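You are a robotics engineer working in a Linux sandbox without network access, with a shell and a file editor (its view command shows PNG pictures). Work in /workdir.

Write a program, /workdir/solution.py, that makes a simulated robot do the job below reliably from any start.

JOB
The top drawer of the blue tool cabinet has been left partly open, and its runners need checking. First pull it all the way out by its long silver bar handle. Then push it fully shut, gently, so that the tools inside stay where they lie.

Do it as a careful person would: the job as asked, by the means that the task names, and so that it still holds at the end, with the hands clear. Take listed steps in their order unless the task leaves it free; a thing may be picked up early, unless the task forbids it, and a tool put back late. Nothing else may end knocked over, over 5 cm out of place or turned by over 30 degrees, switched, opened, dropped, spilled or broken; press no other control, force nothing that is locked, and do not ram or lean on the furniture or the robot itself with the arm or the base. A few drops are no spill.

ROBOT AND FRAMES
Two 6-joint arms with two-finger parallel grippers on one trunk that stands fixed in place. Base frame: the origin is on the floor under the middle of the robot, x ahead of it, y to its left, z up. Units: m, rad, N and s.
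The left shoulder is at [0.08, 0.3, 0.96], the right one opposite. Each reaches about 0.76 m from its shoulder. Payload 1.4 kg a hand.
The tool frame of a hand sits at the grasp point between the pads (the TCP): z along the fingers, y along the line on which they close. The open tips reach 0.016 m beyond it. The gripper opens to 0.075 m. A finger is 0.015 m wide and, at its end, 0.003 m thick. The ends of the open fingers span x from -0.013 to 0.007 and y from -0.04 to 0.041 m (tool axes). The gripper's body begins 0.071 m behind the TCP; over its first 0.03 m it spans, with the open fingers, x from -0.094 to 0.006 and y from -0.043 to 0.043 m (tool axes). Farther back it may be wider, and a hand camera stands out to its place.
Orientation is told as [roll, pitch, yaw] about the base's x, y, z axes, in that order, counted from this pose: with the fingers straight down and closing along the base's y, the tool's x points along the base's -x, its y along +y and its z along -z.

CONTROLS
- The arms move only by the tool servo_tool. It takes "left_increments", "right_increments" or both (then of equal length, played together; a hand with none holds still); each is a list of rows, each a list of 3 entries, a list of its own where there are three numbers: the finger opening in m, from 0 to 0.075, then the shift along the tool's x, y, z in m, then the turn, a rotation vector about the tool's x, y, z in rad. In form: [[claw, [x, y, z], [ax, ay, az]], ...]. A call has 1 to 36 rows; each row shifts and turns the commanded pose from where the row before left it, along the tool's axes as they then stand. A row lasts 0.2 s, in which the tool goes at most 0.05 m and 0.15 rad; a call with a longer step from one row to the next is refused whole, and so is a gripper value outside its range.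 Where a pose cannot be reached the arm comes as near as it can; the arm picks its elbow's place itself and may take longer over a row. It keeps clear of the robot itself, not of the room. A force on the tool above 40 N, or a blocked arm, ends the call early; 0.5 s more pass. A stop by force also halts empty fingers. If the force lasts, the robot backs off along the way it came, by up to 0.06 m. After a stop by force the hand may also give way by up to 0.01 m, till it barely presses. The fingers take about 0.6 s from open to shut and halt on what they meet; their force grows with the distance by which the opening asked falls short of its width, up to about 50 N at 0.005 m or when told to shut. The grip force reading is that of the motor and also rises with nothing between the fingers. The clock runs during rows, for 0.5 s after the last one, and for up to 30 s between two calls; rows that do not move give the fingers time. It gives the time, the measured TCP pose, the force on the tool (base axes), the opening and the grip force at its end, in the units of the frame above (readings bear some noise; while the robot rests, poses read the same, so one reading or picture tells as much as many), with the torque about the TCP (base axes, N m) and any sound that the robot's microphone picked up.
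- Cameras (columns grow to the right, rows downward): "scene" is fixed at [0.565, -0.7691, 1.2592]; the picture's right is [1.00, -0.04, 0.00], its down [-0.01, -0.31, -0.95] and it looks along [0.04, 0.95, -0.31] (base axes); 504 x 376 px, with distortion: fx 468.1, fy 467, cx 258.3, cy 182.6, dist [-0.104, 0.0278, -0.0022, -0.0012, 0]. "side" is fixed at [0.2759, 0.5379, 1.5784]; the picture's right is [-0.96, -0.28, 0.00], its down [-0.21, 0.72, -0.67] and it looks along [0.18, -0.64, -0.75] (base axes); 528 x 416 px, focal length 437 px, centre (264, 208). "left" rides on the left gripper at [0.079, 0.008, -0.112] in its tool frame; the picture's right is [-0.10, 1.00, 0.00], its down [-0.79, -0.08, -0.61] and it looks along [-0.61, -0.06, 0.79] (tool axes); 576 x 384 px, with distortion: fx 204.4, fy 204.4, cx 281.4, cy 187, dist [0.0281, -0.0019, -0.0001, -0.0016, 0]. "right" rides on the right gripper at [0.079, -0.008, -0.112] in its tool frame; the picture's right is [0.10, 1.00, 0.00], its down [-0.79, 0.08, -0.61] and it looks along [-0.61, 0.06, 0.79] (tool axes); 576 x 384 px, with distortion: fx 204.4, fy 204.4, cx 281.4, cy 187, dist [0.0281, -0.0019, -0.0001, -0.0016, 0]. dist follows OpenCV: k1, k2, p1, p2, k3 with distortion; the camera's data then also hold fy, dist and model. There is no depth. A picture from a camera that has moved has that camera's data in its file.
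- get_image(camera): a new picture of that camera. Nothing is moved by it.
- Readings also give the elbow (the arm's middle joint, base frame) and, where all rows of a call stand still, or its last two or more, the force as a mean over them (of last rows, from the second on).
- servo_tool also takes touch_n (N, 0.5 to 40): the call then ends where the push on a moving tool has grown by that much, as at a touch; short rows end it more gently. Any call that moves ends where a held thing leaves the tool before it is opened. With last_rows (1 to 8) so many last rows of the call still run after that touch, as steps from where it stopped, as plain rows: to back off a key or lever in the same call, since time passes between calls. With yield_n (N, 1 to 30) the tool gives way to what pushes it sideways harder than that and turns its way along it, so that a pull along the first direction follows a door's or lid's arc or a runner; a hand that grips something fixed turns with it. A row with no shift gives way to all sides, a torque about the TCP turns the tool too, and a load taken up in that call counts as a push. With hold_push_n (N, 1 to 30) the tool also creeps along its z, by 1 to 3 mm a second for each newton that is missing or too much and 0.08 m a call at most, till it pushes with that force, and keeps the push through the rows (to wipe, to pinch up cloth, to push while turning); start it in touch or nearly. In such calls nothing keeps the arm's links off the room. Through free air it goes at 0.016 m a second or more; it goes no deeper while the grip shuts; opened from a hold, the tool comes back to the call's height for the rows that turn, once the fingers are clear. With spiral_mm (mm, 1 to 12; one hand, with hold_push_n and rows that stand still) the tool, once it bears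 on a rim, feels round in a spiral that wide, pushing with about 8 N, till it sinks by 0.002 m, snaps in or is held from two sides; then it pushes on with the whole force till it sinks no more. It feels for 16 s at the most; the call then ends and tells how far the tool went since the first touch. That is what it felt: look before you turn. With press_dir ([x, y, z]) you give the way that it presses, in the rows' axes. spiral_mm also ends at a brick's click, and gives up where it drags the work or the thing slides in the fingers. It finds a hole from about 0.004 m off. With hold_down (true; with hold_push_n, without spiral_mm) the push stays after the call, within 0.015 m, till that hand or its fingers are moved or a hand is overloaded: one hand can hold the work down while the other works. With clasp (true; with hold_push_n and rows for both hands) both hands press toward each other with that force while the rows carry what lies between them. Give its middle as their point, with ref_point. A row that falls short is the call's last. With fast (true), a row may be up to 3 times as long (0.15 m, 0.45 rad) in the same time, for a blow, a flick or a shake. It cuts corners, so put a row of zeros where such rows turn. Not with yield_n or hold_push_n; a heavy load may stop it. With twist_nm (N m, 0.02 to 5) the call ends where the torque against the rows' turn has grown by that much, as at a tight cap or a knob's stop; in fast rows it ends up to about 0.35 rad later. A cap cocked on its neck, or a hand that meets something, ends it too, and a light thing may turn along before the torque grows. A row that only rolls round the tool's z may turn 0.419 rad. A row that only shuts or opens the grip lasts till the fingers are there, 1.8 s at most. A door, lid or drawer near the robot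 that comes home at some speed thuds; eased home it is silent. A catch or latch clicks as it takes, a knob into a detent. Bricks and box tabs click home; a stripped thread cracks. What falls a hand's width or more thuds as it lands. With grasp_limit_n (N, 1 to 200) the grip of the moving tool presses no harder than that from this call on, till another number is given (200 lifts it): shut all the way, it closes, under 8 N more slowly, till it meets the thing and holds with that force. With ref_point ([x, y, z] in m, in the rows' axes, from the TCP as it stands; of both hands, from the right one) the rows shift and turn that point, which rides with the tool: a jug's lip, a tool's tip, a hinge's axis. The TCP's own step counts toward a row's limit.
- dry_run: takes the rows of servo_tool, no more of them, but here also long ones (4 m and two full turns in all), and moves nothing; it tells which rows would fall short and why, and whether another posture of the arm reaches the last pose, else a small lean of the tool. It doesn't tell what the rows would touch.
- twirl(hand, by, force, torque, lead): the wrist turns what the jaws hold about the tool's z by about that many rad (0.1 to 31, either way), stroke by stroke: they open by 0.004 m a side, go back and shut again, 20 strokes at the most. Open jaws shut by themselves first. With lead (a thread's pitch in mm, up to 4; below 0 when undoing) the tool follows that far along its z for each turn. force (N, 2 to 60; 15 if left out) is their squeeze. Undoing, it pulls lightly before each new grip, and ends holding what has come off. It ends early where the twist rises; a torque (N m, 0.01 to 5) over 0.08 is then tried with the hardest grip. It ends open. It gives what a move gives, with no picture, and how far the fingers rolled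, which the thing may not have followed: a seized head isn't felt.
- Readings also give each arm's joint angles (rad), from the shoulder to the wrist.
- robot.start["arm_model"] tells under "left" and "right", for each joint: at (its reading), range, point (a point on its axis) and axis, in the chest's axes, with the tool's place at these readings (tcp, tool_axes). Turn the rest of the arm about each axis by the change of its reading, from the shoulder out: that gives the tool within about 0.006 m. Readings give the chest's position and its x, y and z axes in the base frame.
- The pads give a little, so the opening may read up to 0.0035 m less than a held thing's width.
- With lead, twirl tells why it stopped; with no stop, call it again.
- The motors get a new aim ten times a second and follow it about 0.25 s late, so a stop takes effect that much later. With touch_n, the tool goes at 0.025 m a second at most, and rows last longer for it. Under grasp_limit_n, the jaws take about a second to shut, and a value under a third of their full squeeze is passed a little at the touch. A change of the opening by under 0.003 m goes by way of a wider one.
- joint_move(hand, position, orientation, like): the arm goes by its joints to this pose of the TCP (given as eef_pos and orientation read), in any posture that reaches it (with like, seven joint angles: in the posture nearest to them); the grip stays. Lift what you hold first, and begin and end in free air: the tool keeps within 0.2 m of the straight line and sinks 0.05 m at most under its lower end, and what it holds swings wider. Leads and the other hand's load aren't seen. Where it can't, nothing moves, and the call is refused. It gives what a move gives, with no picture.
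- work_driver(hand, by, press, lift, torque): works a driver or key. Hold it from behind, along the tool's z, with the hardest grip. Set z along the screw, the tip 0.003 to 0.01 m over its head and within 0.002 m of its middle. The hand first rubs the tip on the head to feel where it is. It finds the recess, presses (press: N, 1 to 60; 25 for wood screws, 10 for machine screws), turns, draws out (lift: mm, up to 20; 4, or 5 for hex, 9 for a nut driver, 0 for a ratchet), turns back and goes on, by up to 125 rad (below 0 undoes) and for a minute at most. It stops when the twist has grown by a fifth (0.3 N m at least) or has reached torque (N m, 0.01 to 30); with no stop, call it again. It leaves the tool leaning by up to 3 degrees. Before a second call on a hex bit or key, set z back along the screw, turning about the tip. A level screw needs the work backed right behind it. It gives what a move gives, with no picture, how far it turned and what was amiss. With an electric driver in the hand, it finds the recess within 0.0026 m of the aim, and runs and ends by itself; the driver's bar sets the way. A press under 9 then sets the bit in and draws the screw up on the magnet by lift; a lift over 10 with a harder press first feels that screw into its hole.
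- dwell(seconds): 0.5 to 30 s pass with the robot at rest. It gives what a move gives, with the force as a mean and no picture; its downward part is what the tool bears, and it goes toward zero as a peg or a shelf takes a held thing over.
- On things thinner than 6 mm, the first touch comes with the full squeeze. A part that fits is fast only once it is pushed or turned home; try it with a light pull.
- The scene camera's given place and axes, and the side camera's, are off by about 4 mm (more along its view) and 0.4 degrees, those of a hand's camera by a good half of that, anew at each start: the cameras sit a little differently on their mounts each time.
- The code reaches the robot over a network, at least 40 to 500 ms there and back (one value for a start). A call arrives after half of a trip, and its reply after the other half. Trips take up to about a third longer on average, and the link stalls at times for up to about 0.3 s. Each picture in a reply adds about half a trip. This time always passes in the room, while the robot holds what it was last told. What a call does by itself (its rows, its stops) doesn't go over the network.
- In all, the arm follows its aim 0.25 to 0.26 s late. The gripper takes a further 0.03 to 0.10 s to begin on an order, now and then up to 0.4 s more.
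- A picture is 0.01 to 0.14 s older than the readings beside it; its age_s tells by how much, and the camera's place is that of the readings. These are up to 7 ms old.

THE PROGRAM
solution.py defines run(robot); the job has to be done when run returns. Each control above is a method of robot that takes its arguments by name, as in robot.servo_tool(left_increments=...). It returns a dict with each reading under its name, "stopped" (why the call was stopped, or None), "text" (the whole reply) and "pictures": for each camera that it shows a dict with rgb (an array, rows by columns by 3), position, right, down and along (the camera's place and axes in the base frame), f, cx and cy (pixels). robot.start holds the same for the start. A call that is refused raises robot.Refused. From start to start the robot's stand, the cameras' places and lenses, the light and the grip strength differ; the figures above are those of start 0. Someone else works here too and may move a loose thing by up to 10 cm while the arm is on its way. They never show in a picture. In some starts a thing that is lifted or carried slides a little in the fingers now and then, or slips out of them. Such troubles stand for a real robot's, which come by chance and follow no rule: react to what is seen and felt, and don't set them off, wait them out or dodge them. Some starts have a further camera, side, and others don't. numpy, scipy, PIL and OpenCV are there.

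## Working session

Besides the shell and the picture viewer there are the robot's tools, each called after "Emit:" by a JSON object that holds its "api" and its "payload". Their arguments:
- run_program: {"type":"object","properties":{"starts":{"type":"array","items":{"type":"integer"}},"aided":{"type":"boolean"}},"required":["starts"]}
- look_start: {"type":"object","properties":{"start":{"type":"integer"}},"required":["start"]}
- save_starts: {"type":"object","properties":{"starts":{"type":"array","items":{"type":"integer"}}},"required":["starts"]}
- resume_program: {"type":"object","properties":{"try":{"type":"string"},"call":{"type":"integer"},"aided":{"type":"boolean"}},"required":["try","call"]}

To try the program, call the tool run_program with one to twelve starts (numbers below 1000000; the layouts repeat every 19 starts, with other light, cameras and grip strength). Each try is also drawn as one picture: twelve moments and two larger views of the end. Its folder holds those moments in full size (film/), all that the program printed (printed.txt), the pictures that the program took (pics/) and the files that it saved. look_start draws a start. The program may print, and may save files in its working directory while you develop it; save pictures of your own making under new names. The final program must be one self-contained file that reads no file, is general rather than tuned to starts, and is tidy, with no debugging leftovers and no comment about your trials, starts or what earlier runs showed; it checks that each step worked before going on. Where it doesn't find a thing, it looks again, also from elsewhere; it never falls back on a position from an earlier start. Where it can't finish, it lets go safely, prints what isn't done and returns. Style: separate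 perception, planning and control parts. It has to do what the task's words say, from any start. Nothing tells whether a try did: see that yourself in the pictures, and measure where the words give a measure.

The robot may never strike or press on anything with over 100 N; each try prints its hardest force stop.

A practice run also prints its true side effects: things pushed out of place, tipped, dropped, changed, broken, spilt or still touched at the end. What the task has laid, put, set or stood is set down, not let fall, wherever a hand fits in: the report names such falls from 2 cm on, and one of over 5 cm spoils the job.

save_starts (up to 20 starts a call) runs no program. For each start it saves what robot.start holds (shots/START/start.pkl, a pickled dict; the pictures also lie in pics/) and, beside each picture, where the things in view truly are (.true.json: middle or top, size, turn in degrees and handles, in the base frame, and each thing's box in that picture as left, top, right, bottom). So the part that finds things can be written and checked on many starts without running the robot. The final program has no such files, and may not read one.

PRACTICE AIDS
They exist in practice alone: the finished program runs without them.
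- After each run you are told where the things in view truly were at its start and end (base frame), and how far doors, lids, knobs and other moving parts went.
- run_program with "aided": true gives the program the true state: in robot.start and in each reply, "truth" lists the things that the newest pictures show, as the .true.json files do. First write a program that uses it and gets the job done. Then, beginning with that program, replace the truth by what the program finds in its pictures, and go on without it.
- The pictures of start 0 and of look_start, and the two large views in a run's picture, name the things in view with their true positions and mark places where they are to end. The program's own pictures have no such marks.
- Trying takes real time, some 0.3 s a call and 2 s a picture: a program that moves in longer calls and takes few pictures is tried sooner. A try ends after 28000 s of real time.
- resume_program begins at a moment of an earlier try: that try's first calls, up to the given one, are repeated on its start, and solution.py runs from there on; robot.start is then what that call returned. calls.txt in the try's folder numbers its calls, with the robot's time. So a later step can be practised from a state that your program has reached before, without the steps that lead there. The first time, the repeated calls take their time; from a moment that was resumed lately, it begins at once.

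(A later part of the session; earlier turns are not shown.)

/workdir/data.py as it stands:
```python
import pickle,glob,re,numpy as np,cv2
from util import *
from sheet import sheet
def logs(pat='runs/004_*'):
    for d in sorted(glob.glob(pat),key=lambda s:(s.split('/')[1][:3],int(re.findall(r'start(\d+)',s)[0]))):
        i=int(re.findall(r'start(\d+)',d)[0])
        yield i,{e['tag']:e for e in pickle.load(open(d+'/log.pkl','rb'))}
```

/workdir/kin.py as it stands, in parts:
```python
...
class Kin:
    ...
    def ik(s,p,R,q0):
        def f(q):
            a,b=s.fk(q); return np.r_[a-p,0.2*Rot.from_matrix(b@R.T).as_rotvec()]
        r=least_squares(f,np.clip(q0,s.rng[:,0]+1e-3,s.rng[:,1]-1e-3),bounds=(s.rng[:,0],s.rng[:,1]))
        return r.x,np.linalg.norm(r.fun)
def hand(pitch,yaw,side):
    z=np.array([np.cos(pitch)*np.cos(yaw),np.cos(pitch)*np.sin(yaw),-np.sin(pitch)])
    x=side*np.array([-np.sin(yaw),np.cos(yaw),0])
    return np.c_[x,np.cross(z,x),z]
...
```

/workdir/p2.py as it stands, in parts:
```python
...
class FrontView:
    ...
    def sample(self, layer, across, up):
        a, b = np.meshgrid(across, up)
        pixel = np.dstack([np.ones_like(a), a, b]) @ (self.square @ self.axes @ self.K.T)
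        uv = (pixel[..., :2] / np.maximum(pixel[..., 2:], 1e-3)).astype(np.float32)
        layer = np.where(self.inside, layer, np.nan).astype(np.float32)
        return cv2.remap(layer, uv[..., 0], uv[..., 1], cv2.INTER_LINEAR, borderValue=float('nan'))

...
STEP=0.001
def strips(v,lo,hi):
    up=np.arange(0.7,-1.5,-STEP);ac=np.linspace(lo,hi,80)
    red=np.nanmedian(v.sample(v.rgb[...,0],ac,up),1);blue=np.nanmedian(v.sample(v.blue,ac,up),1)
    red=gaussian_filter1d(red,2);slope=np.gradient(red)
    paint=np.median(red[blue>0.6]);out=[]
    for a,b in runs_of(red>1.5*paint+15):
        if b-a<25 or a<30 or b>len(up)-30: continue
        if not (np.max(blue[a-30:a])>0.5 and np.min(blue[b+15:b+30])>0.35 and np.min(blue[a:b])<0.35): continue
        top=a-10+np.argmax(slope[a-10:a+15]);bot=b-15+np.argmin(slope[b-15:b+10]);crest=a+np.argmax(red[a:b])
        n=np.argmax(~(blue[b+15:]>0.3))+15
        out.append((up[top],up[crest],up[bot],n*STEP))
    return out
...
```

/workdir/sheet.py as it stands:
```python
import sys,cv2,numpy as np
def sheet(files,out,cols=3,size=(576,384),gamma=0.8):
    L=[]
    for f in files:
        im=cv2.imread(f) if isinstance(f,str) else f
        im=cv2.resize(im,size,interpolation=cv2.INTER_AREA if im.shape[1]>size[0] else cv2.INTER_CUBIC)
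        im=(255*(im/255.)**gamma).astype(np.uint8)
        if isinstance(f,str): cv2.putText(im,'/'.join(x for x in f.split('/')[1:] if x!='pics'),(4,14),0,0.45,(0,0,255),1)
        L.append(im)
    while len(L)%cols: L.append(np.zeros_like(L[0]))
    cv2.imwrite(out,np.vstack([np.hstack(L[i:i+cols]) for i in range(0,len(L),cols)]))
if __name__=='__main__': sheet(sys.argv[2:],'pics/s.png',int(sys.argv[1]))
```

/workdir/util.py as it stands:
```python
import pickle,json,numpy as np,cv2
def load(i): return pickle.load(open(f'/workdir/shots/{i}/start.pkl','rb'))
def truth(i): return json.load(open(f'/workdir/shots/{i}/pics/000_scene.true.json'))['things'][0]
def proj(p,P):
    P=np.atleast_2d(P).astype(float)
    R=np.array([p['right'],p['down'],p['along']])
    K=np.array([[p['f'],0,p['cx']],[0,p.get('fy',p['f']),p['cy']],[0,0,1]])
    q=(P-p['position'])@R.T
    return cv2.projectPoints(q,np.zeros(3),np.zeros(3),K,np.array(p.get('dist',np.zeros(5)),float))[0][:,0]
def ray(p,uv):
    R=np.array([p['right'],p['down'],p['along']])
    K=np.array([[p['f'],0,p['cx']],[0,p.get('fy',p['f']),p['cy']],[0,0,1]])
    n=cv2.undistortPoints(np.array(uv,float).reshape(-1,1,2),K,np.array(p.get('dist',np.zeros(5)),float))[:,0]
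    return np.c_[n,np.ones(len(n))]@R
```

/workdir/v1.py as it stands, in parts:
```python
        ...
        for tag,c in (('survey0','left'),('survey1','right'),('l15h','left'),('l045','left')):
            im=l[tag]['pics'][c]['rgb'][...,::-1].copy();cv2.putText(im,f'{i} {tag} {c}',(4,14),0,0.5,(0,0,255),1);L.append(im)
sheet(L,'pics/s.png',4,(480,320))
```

View /workdir/pics/s.png

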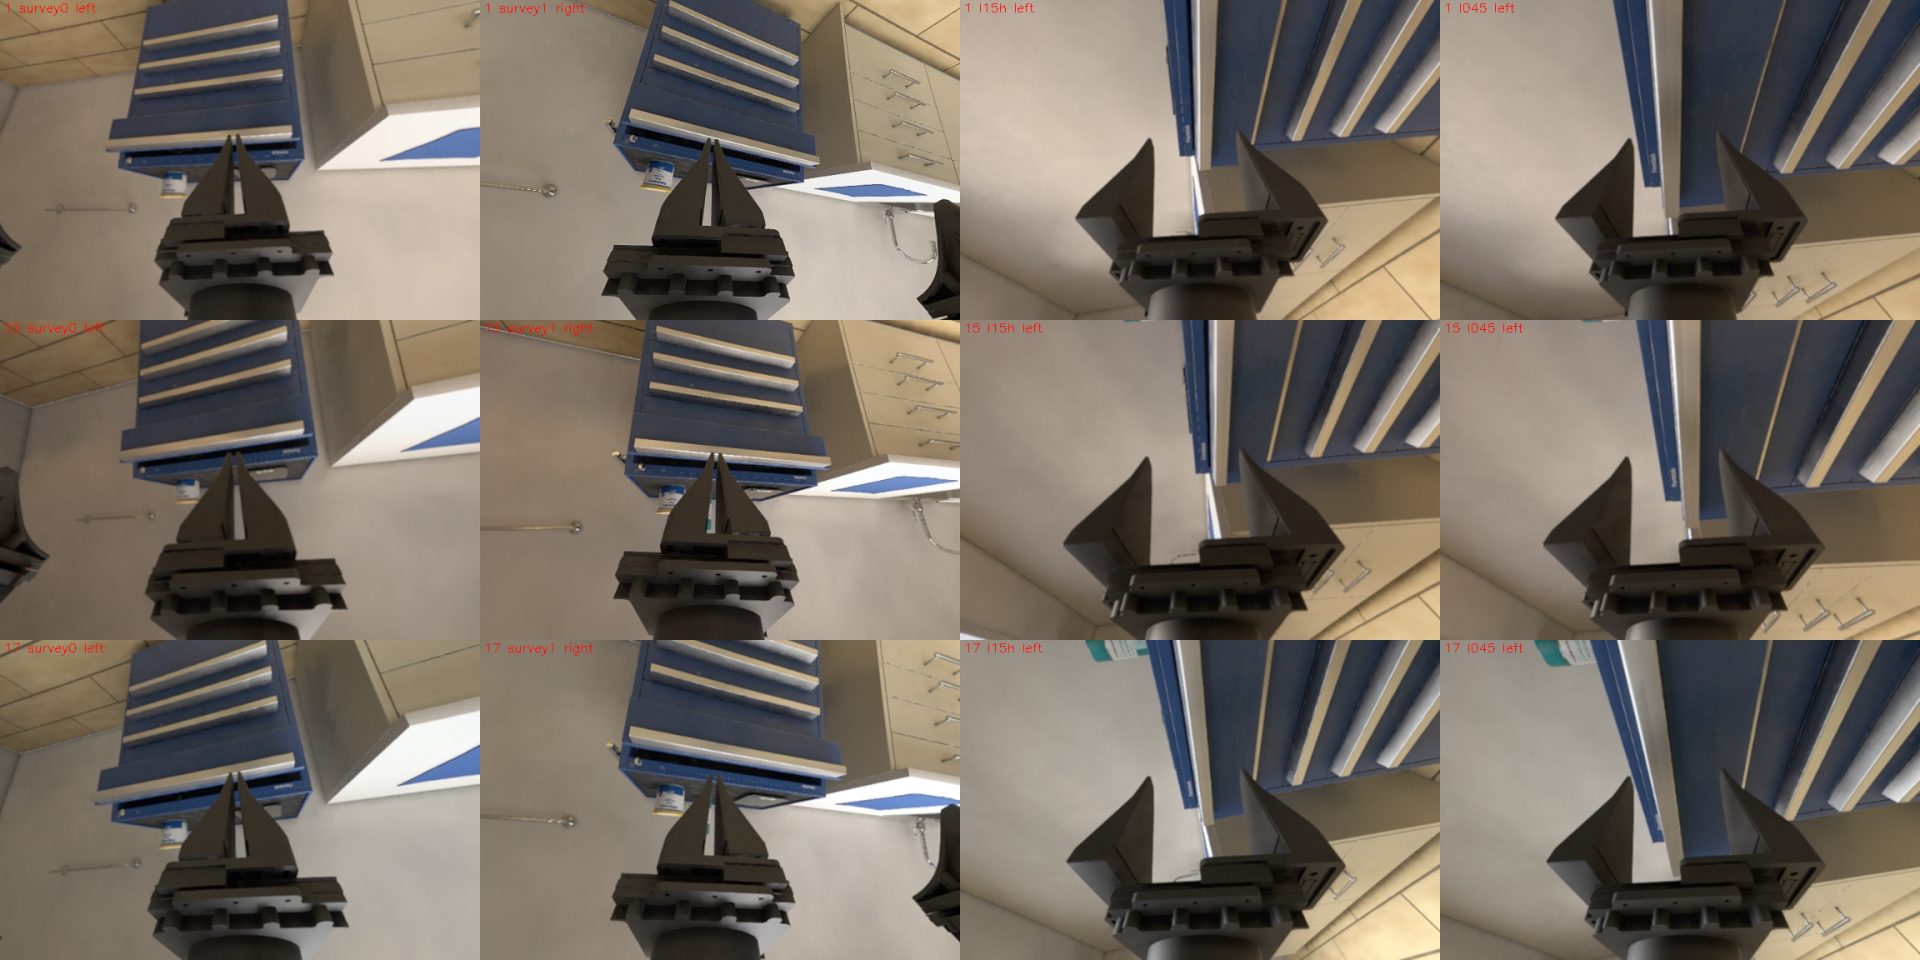

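```bash
cd /workdir && cat > v2.py <<'E'
from data import *
from p2 import *
L=[]
for i,l in logs():
    if i in (1,15,17,4):
        g=None
        for tag,c in (('survey1','left'),('l15h','left'),('l09','left'),('l045','left')):
            p=l[tag]['pics'][c]
            v=FrontView(p) if g is None or tag=='l15h' else FrontView(p,g,0.02)
            g=v.square
            if tag[0]=='s': ac=np.linspace(0.9,-1.2,630);up=np.linspace(-0.1,-1.5,420)
            else: ac=np.linspace(0.8,-0.7,630);up=np.linspace(0.4,-0.6,420)
            im=np.dstack([np.nan_to_num(v.sample(v.rgb[...,k],ac,up)) for k in (2,1,0)]).astype(np.uint8)
            cv2.putText(im,f'{i} {tag} {c}',(4,14),0,0.5,(0,0,255),1);L.append(im)
sheet(L,'pics/s.png',4,(500,334))
E
python3 v2.py
```

```text
(no output)
```

View /workdir/pics/s.png

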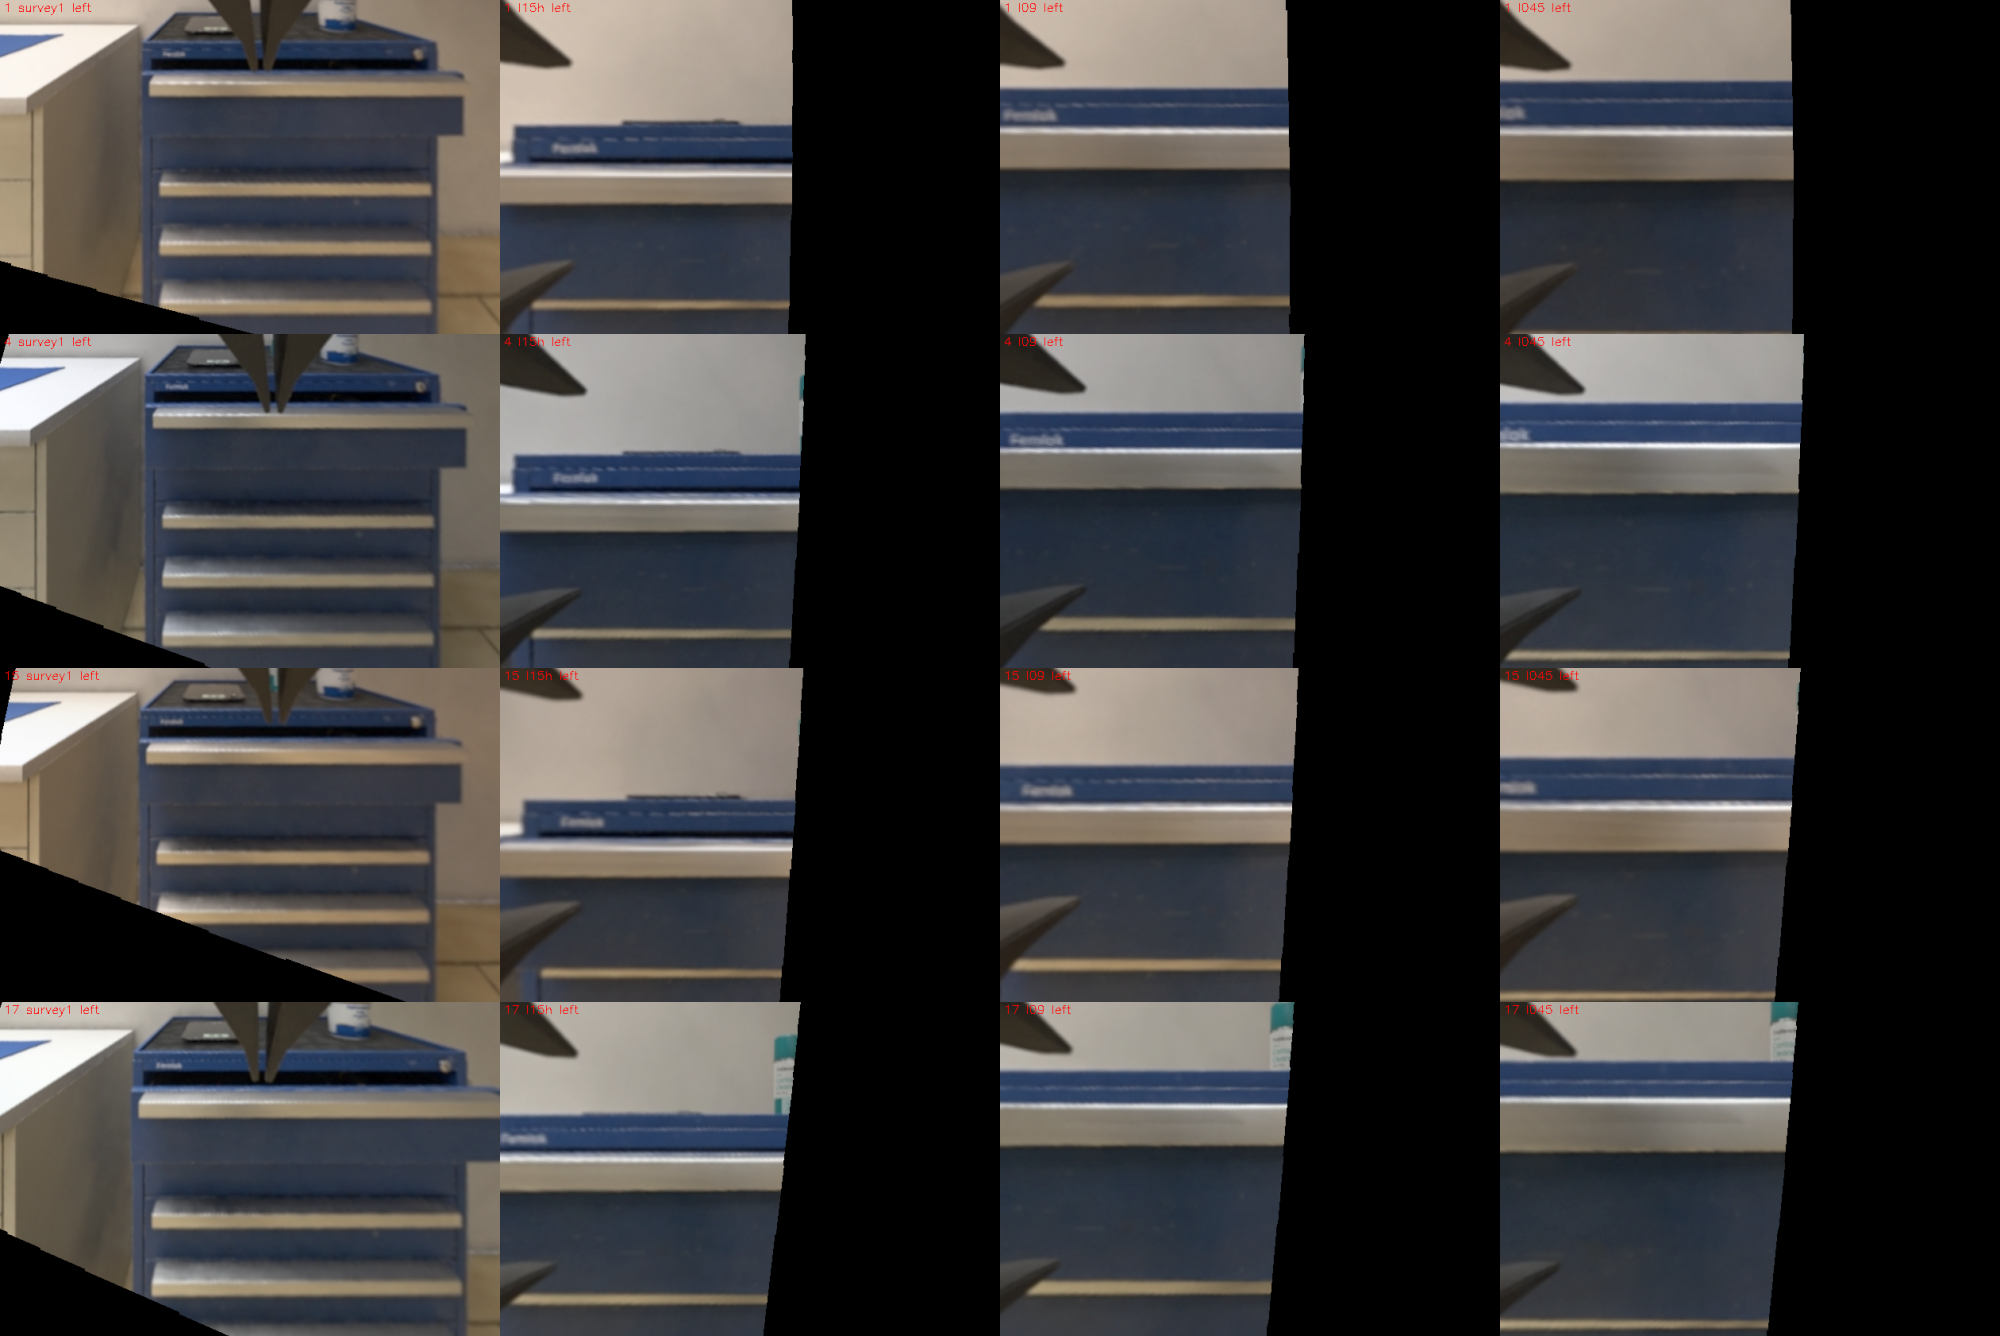

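```bash
cd /workdir && cat > k2.py <<'E'
from kin import *
K=Kin(load(0)['arm_model']['right'])
print(K.rng)
xs=(0.81,0.79,0.77,0.74,0.66,0.5,0.41,0.38,0.35,0.33,0.30,0.27,0.24)
print(' '*16,'  '.join(f'{x:5.2f}' for x in xs))
for z in (0.895,0.935):
  for pitch in (5,8,11,14):
    for y in (0.04,0,-0.04,-0.08,-0.12,-0.16):
        q=np.array([0.4,1.0,1.6,0.5,1.5,1.57]);o=''
        for x in xs:
            best=None
            for sg in (1,-1):
                q0=q.copy();q0[5]=sg*1.57
                r=K.ik(np.array([x,y,z]),hand(np.radians(pitch),0,1),q0)
                if best is None or r[1]<best[1]: best=r
            q,e=best
            m=np.minimum(q-K.rng[:,0],K.rng[:,1]-q)
            o+=f' {m.min():.2f}j{m.argmin()+1}' if e<1e-3 else '   --- '
        print(z,f'{pitch:2d}',f'{y:5.2f}',o)
E
time python3 k2.py; cat runs/005_start0/out.txt | cut -c1-220 | head -80
```

```text
[[-2.58309  3.01942]
 [-1.53589  2.05949]
 [ 0.03491  3.05433]
 [-1.53589  1.53589]
 [ 0.03491  3.10669]
 [-2.05949  2.05949]]
                  0.81   0.79   0.77   0.74   0.66   0.50   0.41   0.38   0.35   0.33   0.30   0.27   0.24
0.895  5  0.04    ---    ---    ---    ---    ---    ---  0.22j4 0.21j4 0.22j4 0.24j4 0.15j6   ---    --- 
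0.895  5  0.00    ---    ---    ---    ---    ---    ---    ---    ---    ---    ---    ---    ---    --- 
0.895  5 -0.04    ---    ---    ---    ---    ---    ---    ---    ---    ---    ---    ---    ---    --- 
0.895  5 -0.08    ---  0.46j6 0.46j6 0.46j6 0.45j6 0.08j4   ---    ---    ---    ---    ---    ---    --- 
0.895  5 -0.12  0.47j6 0.47j6 0.47j6 0.47j6 0.46j4 0.00j4   ---    ---    ---    ---    ---    ---    --- 
0.895  5 -0.16  0.47j6 0.47j6 0.47j6 0.47j6 0.42j4   ---    ---    ---    ---    ---    ---    ---    --- 
0.895  8  0.04    ---    ---    ---  0.41j6 0.39j6 0.34j6 0.27j6 0.23j6 0.17j6 0.12j6 0.00j6   ---    --- 
0.895  8  0.00    ---    ---  0.42j6 0.42j6 0.41j6 0.36j6 0.25j4 0.25j4 0.21j6 0.16j6 0.05j6   ---    --- 
0.895  8 -0.04    ---  0.43j3 0.43j6 0.43j6 0.42j6 0.27j4 0.13j4 0.10j4 0.10j4 0.13j4 0.11j6   ---    --- 
0.895  8 -0.08    ---  0.45j6 0.44j6 0.44j6 0.43j6 0.19j4 0.00j4   ---    ---    ---  0.00j4 0.00j6   --- 
0.895  8 -0.12  0.46j6 0.46j6 0.45j6 0.45j6 0.45j6 0.12j4   ---    ---    ---    ---    ---    ---    --- 
0.895  8 -0.16  0.47j6 0.46j6 0.46j6 0.46j6 0.46j6 0.06j4   ---    ---    ---    ---    ---    ---    --- 
0.895 11  0.04    ---    ---    ---  0.38j6 0.36j6 0.29j6 0.19j6 0.14j6 0.07j6 0.00j6   ---    ---    --- 
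0.895 11  0.00    ---    ---  0.40j6 0.39j6 0.38j6 0.31j6 0.23j6 0.19j6 0.12j6 0.06j6   ---    ---    --- 
0.895 11 -0.04    ---  0.37j3 0.41j6 0.41j6 0.39j6 0.34j6 0.27j6 0.23j6 0.17j6 0.12j6 0.00j6   ---    --- 
0.895 11 -0.08    ---  0.43j6 0.43j6 0.42j6 0.41j6 0.31j4 0.16j4 0.13j4 0.12j4 0.13j3 0.08j6   ---    --- 
0.895 11 -0.12  0.44j6 0.44j6 0.44j6 0.44j6 0.43j6 0.24j4 0.04j4   ---    ---    ---    ---    ---    --- 
0.895 11 -0.16  0.46j6 0.46j6 0.46j6 0.45j6 0.45j6 0.18j4   ---    ---    ---    ---    ---    ---    --- 
0.895 14  0.04    ---    ---    ---  0.35j6 0.33j6 0.24j6 0.13j6 0.06j6   ---    ---    ---    ---    --- 
0.895 14  0.00    ---    ---  0.38j6 0.37j6 0.35j6 0.27j6 0.17j6 0.12j6 0.04j6   ---    ---    ---    --- 
0.895 14 -0.04    ---  0.21j3 0.39j6 0.39j6 0.37j6 0.30j6 0.22j6 0.17j6 0.10j6 0.04j6   ---    ---    --- 
0.895 14 -0.08    ---  0.41j6 0.41j6 0.41j6 0.39j6 0.34j6 0.27j6 0.23j6 0.17j6 0.12j6 0.00j6   ---    --- 
0.895 14 -0.12  0.43j6 0.43j6 0.43j6 0.43j6 0.41j6 0.36j4 0.20j4 0.13j3 0.05j3 0.00j3   ---    ---    --- 
0.895 14 -0.16  0.45j6 0.45j6 0.45j6 0.44j6 0.44j6 0.30j4 0.10j4 0.02j4   ---    ---    ---    ---    --- 
0.935  5  0.04    ---    ---    ---  0.44j6 0.43j6 0.39j6 0.35j6 0.32j6 0.28j6 0.25j6 0.15j6   ---    --- 
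0.935  5  0.00    ---    ---  0.45j6 0.45j6 0.44j6 0.38j4 0.27j4 0.26j4 0.27j4 0.28j6 0.20j6 0.02j6   --- 
0.935  5 -0.04    ---  0.46j6 0.45j6 0.45j6 0.45j6 0.30j4 0.17j4 0.15j4 0.15j4 0.16j4 0.21j3 0.09j6   --- 
0.935  5 -0.08  0.21j3 0.46j6 0.46j6 0.46j6 0.45j6 0.24j4 0.08j4 0.04j4 0.02j4 0.02j4 0.06j3 0.03j3   --- 
0.935  5 -0.12  0.47j6 0.47j6 0.47j6 0.47j6 0.46j6 0.18j4 0.00j4   ---    ---    ---    ---    ---    --- 
0.935  5 -0.16  0.47j6 0.47j6 0.47j6 0.47j6 0.47j6 0.13j4   ---    ---    ---    ---    ---    ---    --- 
0.935  8  0.04    ---    ---    ---  0.41j6 0.39j6 0.34j6 0.27j6 0.23j6 0.17j6 0.12j6 0.00j6   ---    --- 
0.935  8  0.00    ---    ---  0.42j6 0.42j6 0.41j6 0.36j6 0.30j6 0.26j6 0.21j6 0.16j6 0.05j6   ---    --- 
0.935  8 -0.04    ---  0.44j6 0.43j6 0.43j6 0.42j6 0.38j6 0.33j6 0.30j6 0.25j6 0.21j6 0.11j6   ---    --- 
0.935  8 -0.08    ---  0.45j6 0.44j6 0.44j6 0.43j6 0.36j4 0.24j4 0.23j4 0.16j3 0.12j3 0.08j3 0.00j6   --- 
0.935  8 -0.12  0.46j6 0.46j6 0.45j6 0.45j6 0.45j6 0.30j4 0.16j4 0.12j3 0.03j3   ---    ---    ---    --- 
0.935  8 -0.16  0.47j6 0.46j6 0.46j6 0.46j6 0.46j6 0.26j4 0.09j4 0.02j3   ---    ---    ---    ---    --- 
0.935 11  0.04    ---    ---    ---  0.38j6 0.36j6 0.29j6 0.19j6 0.14j6 0.07j6 0.00j6   ---    ---    --- 
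0.935 11  0.00    ---    ---  0.40j6 0.39j6 0.38j6 0.31j6 0.23j6 0.19j6 0.12j6 0.06j6   ---    ---    --- 
0.935 11 -0.04    ---  0.37j3 0.41j6 0.41j6 0.39j6 0.34j6 0.27j6 0.23j6 0.17j6 0.12j6 0.00j6   ---    --- 
0.935 11 -0.08    ---  0.43j6 0.43j6 0.42j6 0.41j6 0.37j6 0.31j6 0.25j3 0.18j3 0.14j3 0.08j6   ---    --- 
0.935 11 -0.12  0.44j6 0.44j6 0.44j6 0.44j6 0.43j6 0.40j6 0.22j3 0.13j3 0.05j3 0.01j3   ---    ---    --- 
0.935 11 -0.16  0.46j6 0.46j6 0.46j6 0.45j6 0.45j6 0.38j4 0.14j3 0.04j3   ---    ---    ---    ---    --- 
0.935 14  0.04    ---    ---    ---  0.35j6 0.33j6 0.24j6 0.13j6 0.06j6   ---    ---    ---    ---    --- 
0.935 14  0.00    ---    ---  0.33j3 0.37j6 0.35j6 0.27j6 0.17j6 0.12j6 0.04j6   ---    ---    ---    --- 
0.935 14 -0.04    ---    ---  0.39j6 0.39j6 0.37j6 0.30j6 0.22j6 0.17j6 0.10j6 0.04j6   ---    ---    --- 
0.935 14 -0.08    ---  0.41j6 0.41j6 0.41j6 0.39j6 0.34j6 0.27j6 0.23j6 0.17j6 0.12j6 0.00j6   ---    --- 
0.935 14 -0.12  0.41j3 0.43j6 0.43j6 0.43j6 0.41j6 0.37j6 0.25j3 0.16j3 0.08j3 0.04j3 0.00j3   ---    --- 
0.935 14 -0.16  0.45j6 0.45j6 0.45j6 0.44j6 0.44j6 0.41j6 0.16j3 0.06j3   ---    ---    ---    ---    --- 
start 22.6 -0.0120 [0.6449, 0.017, 0.9358] [9.5, -3.8, 0.0] 0.0268 [0.0839] -0.894 1.686 []
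pull 30.4 -0.1520 [0.5049, 0.0155, 0.9344] [7.7, -3.6, -5.0] 0.0269 [0.2231] -1.169 1.73 []
pull 38.2 -0.2820 [0.3739, 0.0145, 0.932] [6.4, 0.3, -7.0] 0.0274 [0.3536] -1.208 1.857 []
small 39.4 -0.2850 [0.3712, 0.0143, 0.9319] [7.5, 1.0, -7.5] 0.0274 [0.3561] -1.206 1.861 []
small 40.6 -0.2880 [0.3683, 0.0141, 0.9318] [6.9, 0.2, -7.5] 0.0274 [0.359] -1.204 1.864 []
small 41.8 -0.2910 [0.3653, 0.0143, 0.9316] [7.1, -1.1, -7.4] 0.0274 [0.3622] -1.201 1.869 []
small 42.9 -0.2940 [0.3623, 0.0142, 0.9314] [7.3, 0.9, -6.3] 0.0274 [0.3652] -1.196 1.876 []
small 44.2 -0.2970 [0.3586, 0.014, 0.9316] [6.3, -0.4, -5.8] 0.0274 [0.3686] -1.19 1.883 []
small 45.4 -0.3000 [0.3567, 0.0142, 0.9312] [7.2, -0.5, -6.9] 0.0274 [0.3708] -1.187 1.887 []
small 46.5 -0.3030 [0.353, 0.0143, 0.9313] [5.9, -1.4, -6.5] 0.0274 [0.3744] -1.183 1.894 []
small 47.7 -0.3060 [0.3519, 0.0139, 0.931] [9.9, -1.0, -6.8] 0.0274 [0.375] -1.178 1.897 []
small 48.9 -0.3090 [0.3516, 0.0137, 0.931] [12.3, -1.8, -8.5] 0.0274 [0.375] -1.171 1.901 []
small 50.1 -0.3120 [0.3513, 0.0134, 0.9312] [17.8, -1.9, -10.5] 0.0275 [0.375] -1.166 1.904 []
small 51.3 -0.3150 [0.3509, 0.013, 0.9311] [20.2, -1.7, -9.5] 0.0275 [0.375] -1.159 1.908 []
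small 52.5 -0.3180 [0.3507, 0.0129, 0.9314] [23.2, -3.2, -10.0] 0.0279 [0.375] -1.145 1.915 []
small 53.6 -0.3210 [0.3502, 0.0126, 0.9314] [28.3, -4.3, -10.4] 0.0279 [0.375] -1.136 1.92 []
small 54.8 -0.3240 [0.3498, 0.012, 0.9312] [30.7, -4.7, -10.6] 0.0279 [0.375] -1.127 1.923 []
small 56.0 -0.3270 [0.3495, 0.012, 0.9311] [34.1, -7.1, -12.7] 0.028 [0.375] -1.122 1.927 []
back 57.8 -0.3210 [0.3503, 0.0125, 0.9312] [26.2, -5.5, -9.4] 0.028 [0.375] -1.126 1.923 []
back 59.2 -0.3150 [0.3507, 0.0131, 0.9315] [21.1, -5.4, -8.6] 0.028 [0.375] -1.133 1.92 []
back 60.6 -0.3090 [0.3514, 0.0137, 0.9312] [13.3, -3.5, -6.6] 0.028 [0.375] -1.14 1.915 []
back 62.0 -0.3030 [0.3522, 0.0141, 0.931] [6.6, -3.6, -4.2] 0.028 [0.375] -1.145 1.911 []
back 65.7 -0.2730 [0.3716, 0.0168, 0.9311] [-9.4, 2.0, -0.3] 0.028 [0.3587] -1.18 1.874 []
pull 10mm/s 68.2 -0.3430 [0.3693, 0.0147, 0.9313] [0.1, 0.7, 0.1] 0.0279 [0.3586] -1.175 1.888 ['stopped in row 9 (left hand): the force on the tool changed by as much as was asked; the c']
back 71.0 -0.3230 [0.382, 0.0167, 0.9313] [-9.5, 4.0, -0.5] 0.0279 [0.3482] -1.192 1.866 []
push 78.8 -0.1630 [0.5441, 0.0179, 0.9338] [-6.8, 6.6, -0.3] 0.0279 [0.1856] -1.061 1.737 []
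push 86.6 -0.0030 [0.7058, 0.0166, 0.9357] [-11.8, 6.3, 0.4] 0.0277 [0.0233] -0.679 1.691 []
push 89.4 -0.0008 [0.7075, 0.0166, 0.9357] [-11.2, 5.3, 1.1] 0.0277 [0.0215] -0.674 1.691 []
small 90.6 0.0012 [0.7092, 0.0163, 0.9355] [-9.9, 5.6, 0.4] 0.0277 [0.0197] -0.668 1.691 []
small 91.8 0.0032 [0.7119, 0.0164, 0.9357] [-9.8, 6.0, -0.4] 0.0277 [0.017] -0.66 1.691 []
small 93.0 0.0052 [0.7133, 0.0162, 0.9354] [-13.3, 7.4, 2.4] 0.0277 [0.0156] -0.654 1.689 []
small 94.1 0.0072 [0.716, 0.0164, 0.9359] [-8.8, 4.7, 0.6] 0.0277 [0.0128] -0.646 1.689 []
small 95.3 0.0092 [0.7185, 0.0163, 0.9358] [-7.6, 4.4, -0.6] 0.0273 [0.0101] -0.637 1.689 []
small 96.5 0.0112 [0.7202, 0.0164, 0.936] [-6.5, 3.9, -0.1] 0.0273 [0.0085] -0.632 1.688 []
small 97.7 0.0132 [0.7228, 0.0161, 0.9358] [-9.6, 5.8, 0.8] 0.0273 [0.006] -0.625 1.688 []
small 98.9 0.0152 [0.7235, 0.0164, 0.9362] [-8.2, 4.0, 0.6] 0.0273 [0.0052] -0.621 1.688 []
small 100.1 0.0172 [0.7265, 0.0164, 0.9361] [-6.8, 3.7, 0.9] 0.0273 [0.0025] -0.613 1.688 []
small 101.2 0.0192 [0.728, 0.0163, 0.9359] [-9.5, 5.1, 0.5] 0.0273 [0.0009] -0.606 1.688 ['heard: click']
small 102.4 0.0212 [0.7297, 0.0169, 0.9355] [-16.9, 7.8, 0.8] 0.0274 [-0.0] -0.6 1.688 []
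small 103.8 0.0232 [0.7295, 0.018, 0.937] [-0.7, -0.3, -3.2] 0.027 [-0.0] -0.621 1.681 ['stopped in row 2 (left hand): the force on the tool passed its limit at 40 N (the readings']
reopen 105.0 0.0202 [0.7285, 0.0175, 0.9373] [9.4, -4.7, -2.9] 0.0268 [0.0006] -0.641 1.681 []
reopen 106.3 0.0172 [0.7271, 0.0168, 0.9378] [19.1, -9.4, -6.8] 0.0267 [0.0017] -0.665 1.679 []
reopen 107.5 0.0142 [0.724, 0.0166, 0.9376] [13.6, -6.4, -5.1] 0.0262 [0.0045] -0.682 1.679 []
reopen 108.7 0.0112 [0.722, 0.0168, 0.9376] [13.8, -6.6, -5.7] 0.0262 [0.0064] -0.691 1.679 []
reopen 109.9 0.0082 [0.7176, 0.0177, 0.9381] [16.7, -8.3, -6.6] 0.0262 [0.0108] -0.709 1.679 []
reopen 111.0 0.0052 [0.7154, 0.0166, 0.9373] [12.3, -4.9, -5.5] 0.0262 [0.0129] -0.716 1.679 []
reopen 112.2 0.0022 [0.7118, 0.0167, 0.9377] [12.8, -5.9, -5.7] 0.0262 [0.0166] -0.73 1.681 []
reopen 113.4 -0.0008 [0.7086, 0.0167, 0.9374] [10.2, -4.5, -5.4] 0.0262 [0.0197] -0.74 1.681 []
reopen 114.6 -0.0038 [0.7066, 0.017, 0.9375] [12.6, -6.0, -6.8] 0.0262 [0.0218] -0.749 1.681 []
reopen 115.8 -0.0068 [0.7033, 0.0167, 0.9373] [10.6, -5.3, -5.2] 0.0262 [0.0249] -0.757 1.681 []
reopen 117.0 -0.0098 [0.7006, 0.0168, 0.9372] [9.1, -4.3, -5.5] 0.0262 [0.0279] -0.768 1.681 []
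reopen 118.2 -0.0128 [0.6972, 0.0169, 0.9372] [8.9, -5.3, -5.4] 0.0262 [0.0309] -0.778 1.681 []
reopen 119.3 -0.0158 [0.694, 0.0168, 0.9369] [8.8, -3.9, -5.6] 0.0262 [0.0341] -0.789 1.681 []
reopen 120.5 -0.0188 [0.6913, 0.0168, 0.9371] [9.2, -5.1, -5.1] 0.0262 [0.0369] -0.798 1.682 []
reopen 121.7 -0.0218 [0.6885, 0.0166, 0.9369] [8.8, -5.4, -5.5] 0.0262 [0.0397] -0.806 1.682 []
reopen 122.9 -0.0248 [0.6847, 0.0164, 0.9371] [10.0, -4.3, -6.0] 0.0262 [0.0435] -0.819 1.682 []
push 7mm/s 124.8 0.0252 [0.6853, 0.019, 0.9367] [4.2, -2.7, -2.6] 0.0261 [0.0435] -0.833 1.676 ['stopped in row 5 (left hand): the force on the tool changed by as much as was asked; the c']
small 125.9 0.0272 [0.6856, 0.0192, 0.9359] [-5.7, 0.9, -1.0] 0.0261 [0.0435] -0.833 1.676 []
small 127.1 0.0292 [0.6858, 0.0199, 0.9358] [-8.6, 3.6, 0.2] 0.0261 [0.0435] -0.833 1.676 []
small 128.3 0.0312 [0.6882, 0.0198, 0.9358] [-11.7, 5.1, 0.0] 0.0261 [0.0409] -0.827 1.674 []
small 129.5 0.0332 [0.6899, 0.0197, 0.9362] [-9.9, 5.0, -1.2] 0.0258 [0.0394] -0.822 1.672 []
small 130.7 0.0352 [0.6913, 0.02, 0.9359] [-15.0, 7.0, 1.4] 0.0258 [0.038] -0.817 1.672 []
small 131.9 0.0372 [0.6936, 0.0196, 0.9361] [-10.2, 5.1, -0.9] 0.0258 [0.0356] -0.812 1.67 []
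small 133.0 0.0392 [0.6953, 0.0198, 0.9362] [-10.1, 5.0, 0.5] 0.0258 [0.034] -0.806 1.67 []
small 134.2 0.0412 [0.6979, 0.0201, 0.9364] [-10.5, 4.7, 0.1] 0.0258 [0.0315] -0.798 1.669 []
small 135.4 0.0432 [0.7, 0.0199, 0.9361] [-12.9, 7.0, -0.7] 0.0258 [0.0294] -0.791 1.669 []
small 136.6 0.0452 [0.7014, 0.02, 0.9362] [-10.9, 5.4, 0.2] 0.0258 [0.028] -0.787 1.669 []
small 137.8 0.0472 [0.7045, 0.0198, 0.9358] [-14.4, 7.1, 0.5] 0.0258 [0.025] -0.778 1.667 []
small 138.9 0.0492 [0.7057, 0.0197, 0.9363] [-10.3, 5.1, 0.3] 0.0258 [0.0235] -0.773 1.667 []
small 140.1 0.0512 [0.7085, 0.0199, 0.936] [-10.7, 4.5, -1.3] 0.0258 [0.0209] -0.764 1.667 []
small 141.3 0.0532 [0.7103, 0.02, 0.9362] [-11.2, 5.4, -1.3] 0.0258 [0.0192] -0.757 1.667 []
small 142.5 0.0552 [0.7123, 0.0198, 0.9363] [-9.3, 4.7, -0.1] 0.0258 [0.0171] -0.75 1.667 []
small 143.7 0.0572 [0.7141, 0.02, 0.9362] [-16.6, 7.6, 2.5] 0.0258 [0.0155] -0.745 1.667 []
small 144.9 0.0592 [0.7165, 0.0199, 0.9366] [-9.4, 4.2, -0.4] 0.0258 [0.0127] -0.735 1.665 []
small 146.1 0.0612 [0.7187, 0.0197, 0.9363] [-10.6, 5.5, -0.6] 0.0258 [0.0106] -0.728 1.665 []
small 147.2 0.0632 [0.721, 0.0194, 0.9366] [-6.5, 3.4, -1.3] 0.0258 [0.0082] -0.719 1.665 []
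small 148.4 0.0652 [0.7228, 0.0199, 0.9368] [-8.3, 4.1, -1.8] 0.0258 [0.0064] -0.712 1.665 []
small 149.6 0.0672 [0.7253, 0.02, 0.9365] [-9.9, 5.4, -1.1] 0.0258 [0.004] -0.702 1.665 []
small 150.8 0.0692 [0.7278, 0.0198, 0.9366] [-6.7, 3.5, -1.5] 0.0258 [0.0016] -0.693 1.665 []
small 152.0 0.0712 [0.7287, 0.0198, 0.9367] [-9.5, 4.4, -1.1] 0.0258 [0.0008] -0.689 1.663 ['heard: click']
real	1m3.548s
user	1m3.089s
sys	0m0.194s
```

```bash
cd /workdir && python3 - <<'E'
s=open('p2.py').read()
s=s.replace("if not (np.max(blue[a-30:a])>0.5 and np.min(blue[b+15:b+30])>0.35 and np.min(blue[a:b])<0.35): continue",
"if not (np.isfinite(red[a-1]) and np.min(blue[b+15:b+30])>0.35 and np.min(blue[a:b])<0.35): continue")
open('p2.py','w').write(s)
E
time python3 t4.py
```

```text
 1 |  -19  -47 z -8 |  -19  -29 z -9 |  -10  -18 z-10 |   -5   -7 z -8 |   -8  -23 z -8
 3 |  -30  -51 z 16 |  -29  -30 z 16 |  -24  -24 z 15 |  -20  -20 z 16 |  -19  -19 z 17
 4 |  -22  -44 z -1 |  -15  -23 z -2 |   -7  -12 z -2 |   -5   -6 z -1 |   -5   -6 z  0
 5 |  -11    6 z -2 |   -5  -19 z -3 |   -2  -11 z -3 |    3   -1 z -3 |    2    1 z -1
 6 |  -27  -54 z-10 |  -20  -32 z-11 |  -14  -18 z -9 |  -11  -13 z-10 |  -11  -27 z -9
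 7 |  -33  -53 z 12 |  -30  -32 z 13 |  -25  -25 z 12 |  -21  -20 z 12 |  -21  -20 z 13
 8 |  -18   -3 z  3 |  -16  -23 z  2 |  -11  -14 z  2 |   -8   -8 z  3 |   -7   -8 z  5
12 |  -31  -23 z 11 |  -30  -33 z 11 |  -24  -26 z 10 |  -19  -21 z 11 |  -20  -21 z 12
13 |  -30  -34 z 23 |  -25  -32 z 24 |  -25  -27 z 25 |  -22  -23 z 25 |  -21  -21 z 25Traceback (most recent call last):
  File "/workdir/t4.py", line 11, in <module>
    t,c,b,n=strips(v,0,0.5)[0]
            ~~~~~~~~~~~~~~~^^^
IndexError: list index out of range

real	0m8.501s
user	0m8.101s
sys	0m0.939s
```

```bash
cd /workdir && cat > v3.py <<'E'
from data import *
from p2 import *
def plot(v,lo,hi,ups,title):
    up=np.arange(ups[0],ups[1],-STEP);ac=np.linspace(lo,hi,80)
    red=np.nanmedian(v.sample(v.rgb[...,0],ac,up),1);blue=np.nanmedian(v.sample(v.blue,ac,up),1)
    im=np.full((300,640,3),255,np.uint8);x=np.linspace(0,639,len(up))
    for y,c in ((red,(0,0,255)),(blue*100+50,(255,0,0))):
        cv2.polylines(im,[np.c_[x,290-np.nan_to_num(y)].astype(np.int32)],False,c,1)
    for y in (0,50,150): cv2.line(im,(0,290-y),(639,290-y),(180,180,180))
    cv2.putText(im,title,(4,14),0,0.5,(0,0,0),1);return im
L=[]
for i,l in logs():
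    if i in (1,15,17,4,13):
        v=FrontView(l['survey1']['pics']['left']);L.append(plot(v,-0.7,0.2,(-0.2,-1.3),f'{i} survey'))
        v=FrontView(l['l15h']['pics']['left']);L.append(plot(v,0,0.5,(0.3,-0.55),f'{i} l15h'))
        v=FrontView(l['l045']['pics']['left'],v.square,0.02);L.append(plot(v,0,0.5,(0.3,-0.55),f'{i} l045'))
sheet(L,'pics/s.png',3,(640,300),1)
E
python3 v3.py
```

```text
(no output)
```

View /workdir/pics/s.png

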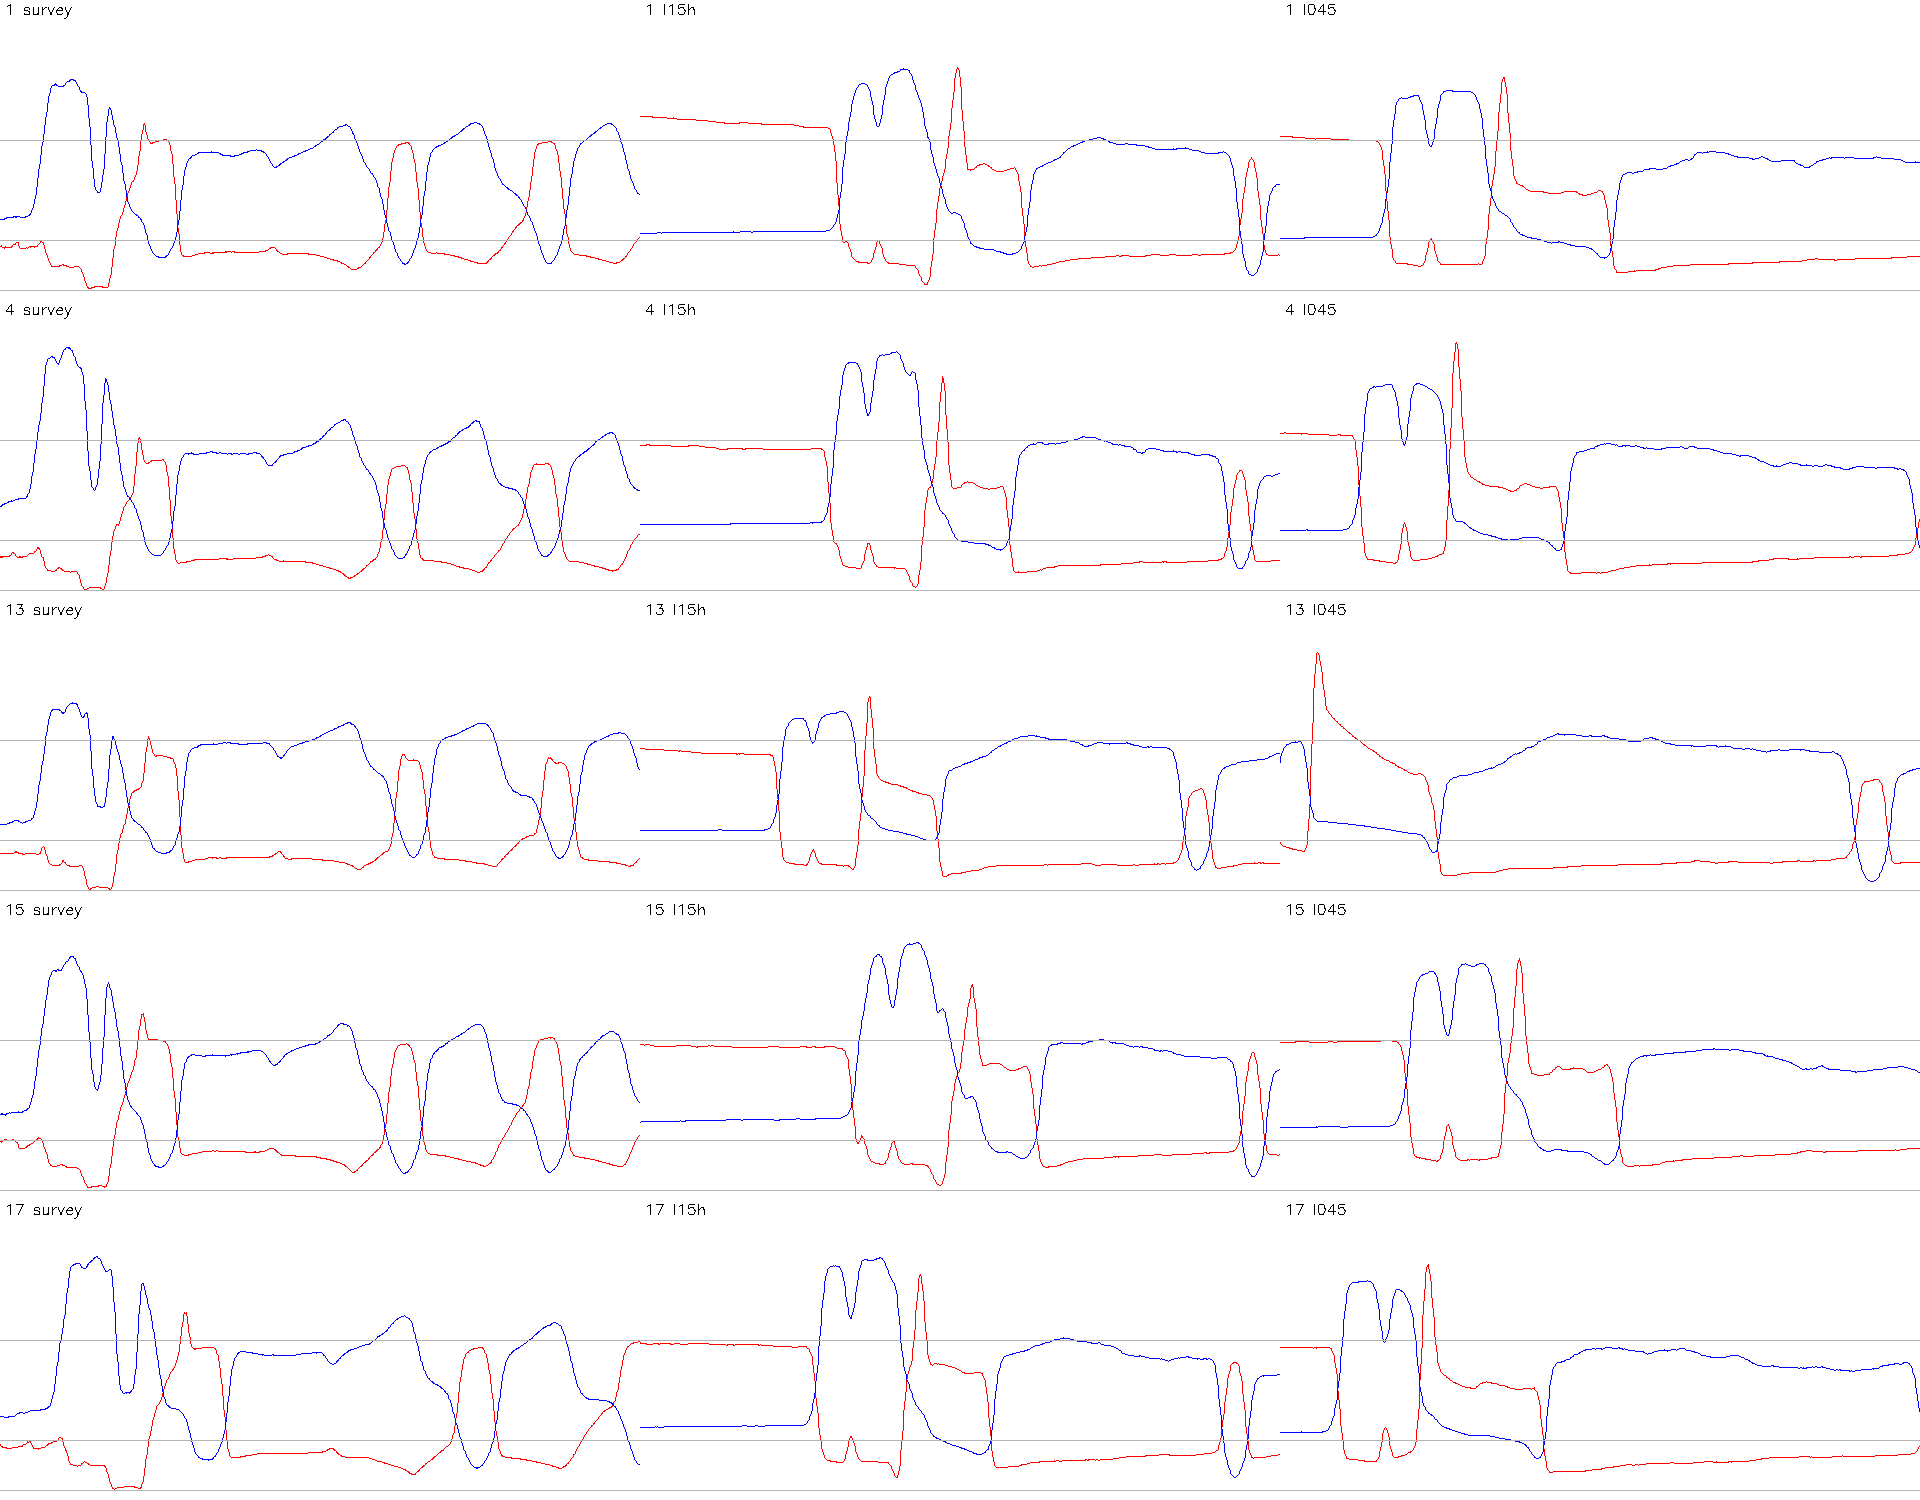

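```bash
cd /workdir && cat > v4.py <<'E'
exec(open('v3.py').read().split('L=[]')[0])
L=[]
for i,l in logs():
    if i in (15,):
        g=None
        for tag in ('l15h','l15','l09','l045','l045h'):
            p=l[tag]['pics']['left']
            v=FrontView(p) if g is None else FrontView(p,g,0.02)
            g=v.square
            print(tag,np.degrees(Rotation.from_matrix(g).as_rotvec()).round(1),strips(v,0,0.5)[:1],v.contrast)
            L.append(plot(v,0,0.5,(0.3,-0.55),f'{i} {tag}'));L.append(p['rgb'][...,::-1].copy())
sheet(L,'pics/s.png',4,(480,300),1)
E
python3 v4.py
```

```text
l15h [-1.7 -4.9 -0.5] [(np.float64(-0.11100000000000076), np.float64(-0.1420000000000008), np.float64(-0.22600000000000087), np.float64(0.271))] 0.5406886398792266
l15 [-1.6 -5.2 -0.3] [(np.float64(-0.003000000000000669), np.float64(-0.01500000000000068), np.float64(-0.09900000000000075), np.float64(0.28400000000000003))] 0.585842904448509
l09 [-1.4 -5.2 -0.4] [] 0.5563030779361723
l045 [-1.1 -5.1  0.1] [(np.float64(-0.011000000000000676), np.float64(-0.018000000000000682), np.float64(-0.1480000000000008), np.float64(0.41500000000000004))] 0.5338546335697172
l045h [-1.  -5.3 -0.4] [(np.float64(-0.07200000000000073), np.float64(-0.10800000000000076), np.float64(-0.23900000000000088), np.float64(0.40900000000000003))] 0.5256878614425657
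```

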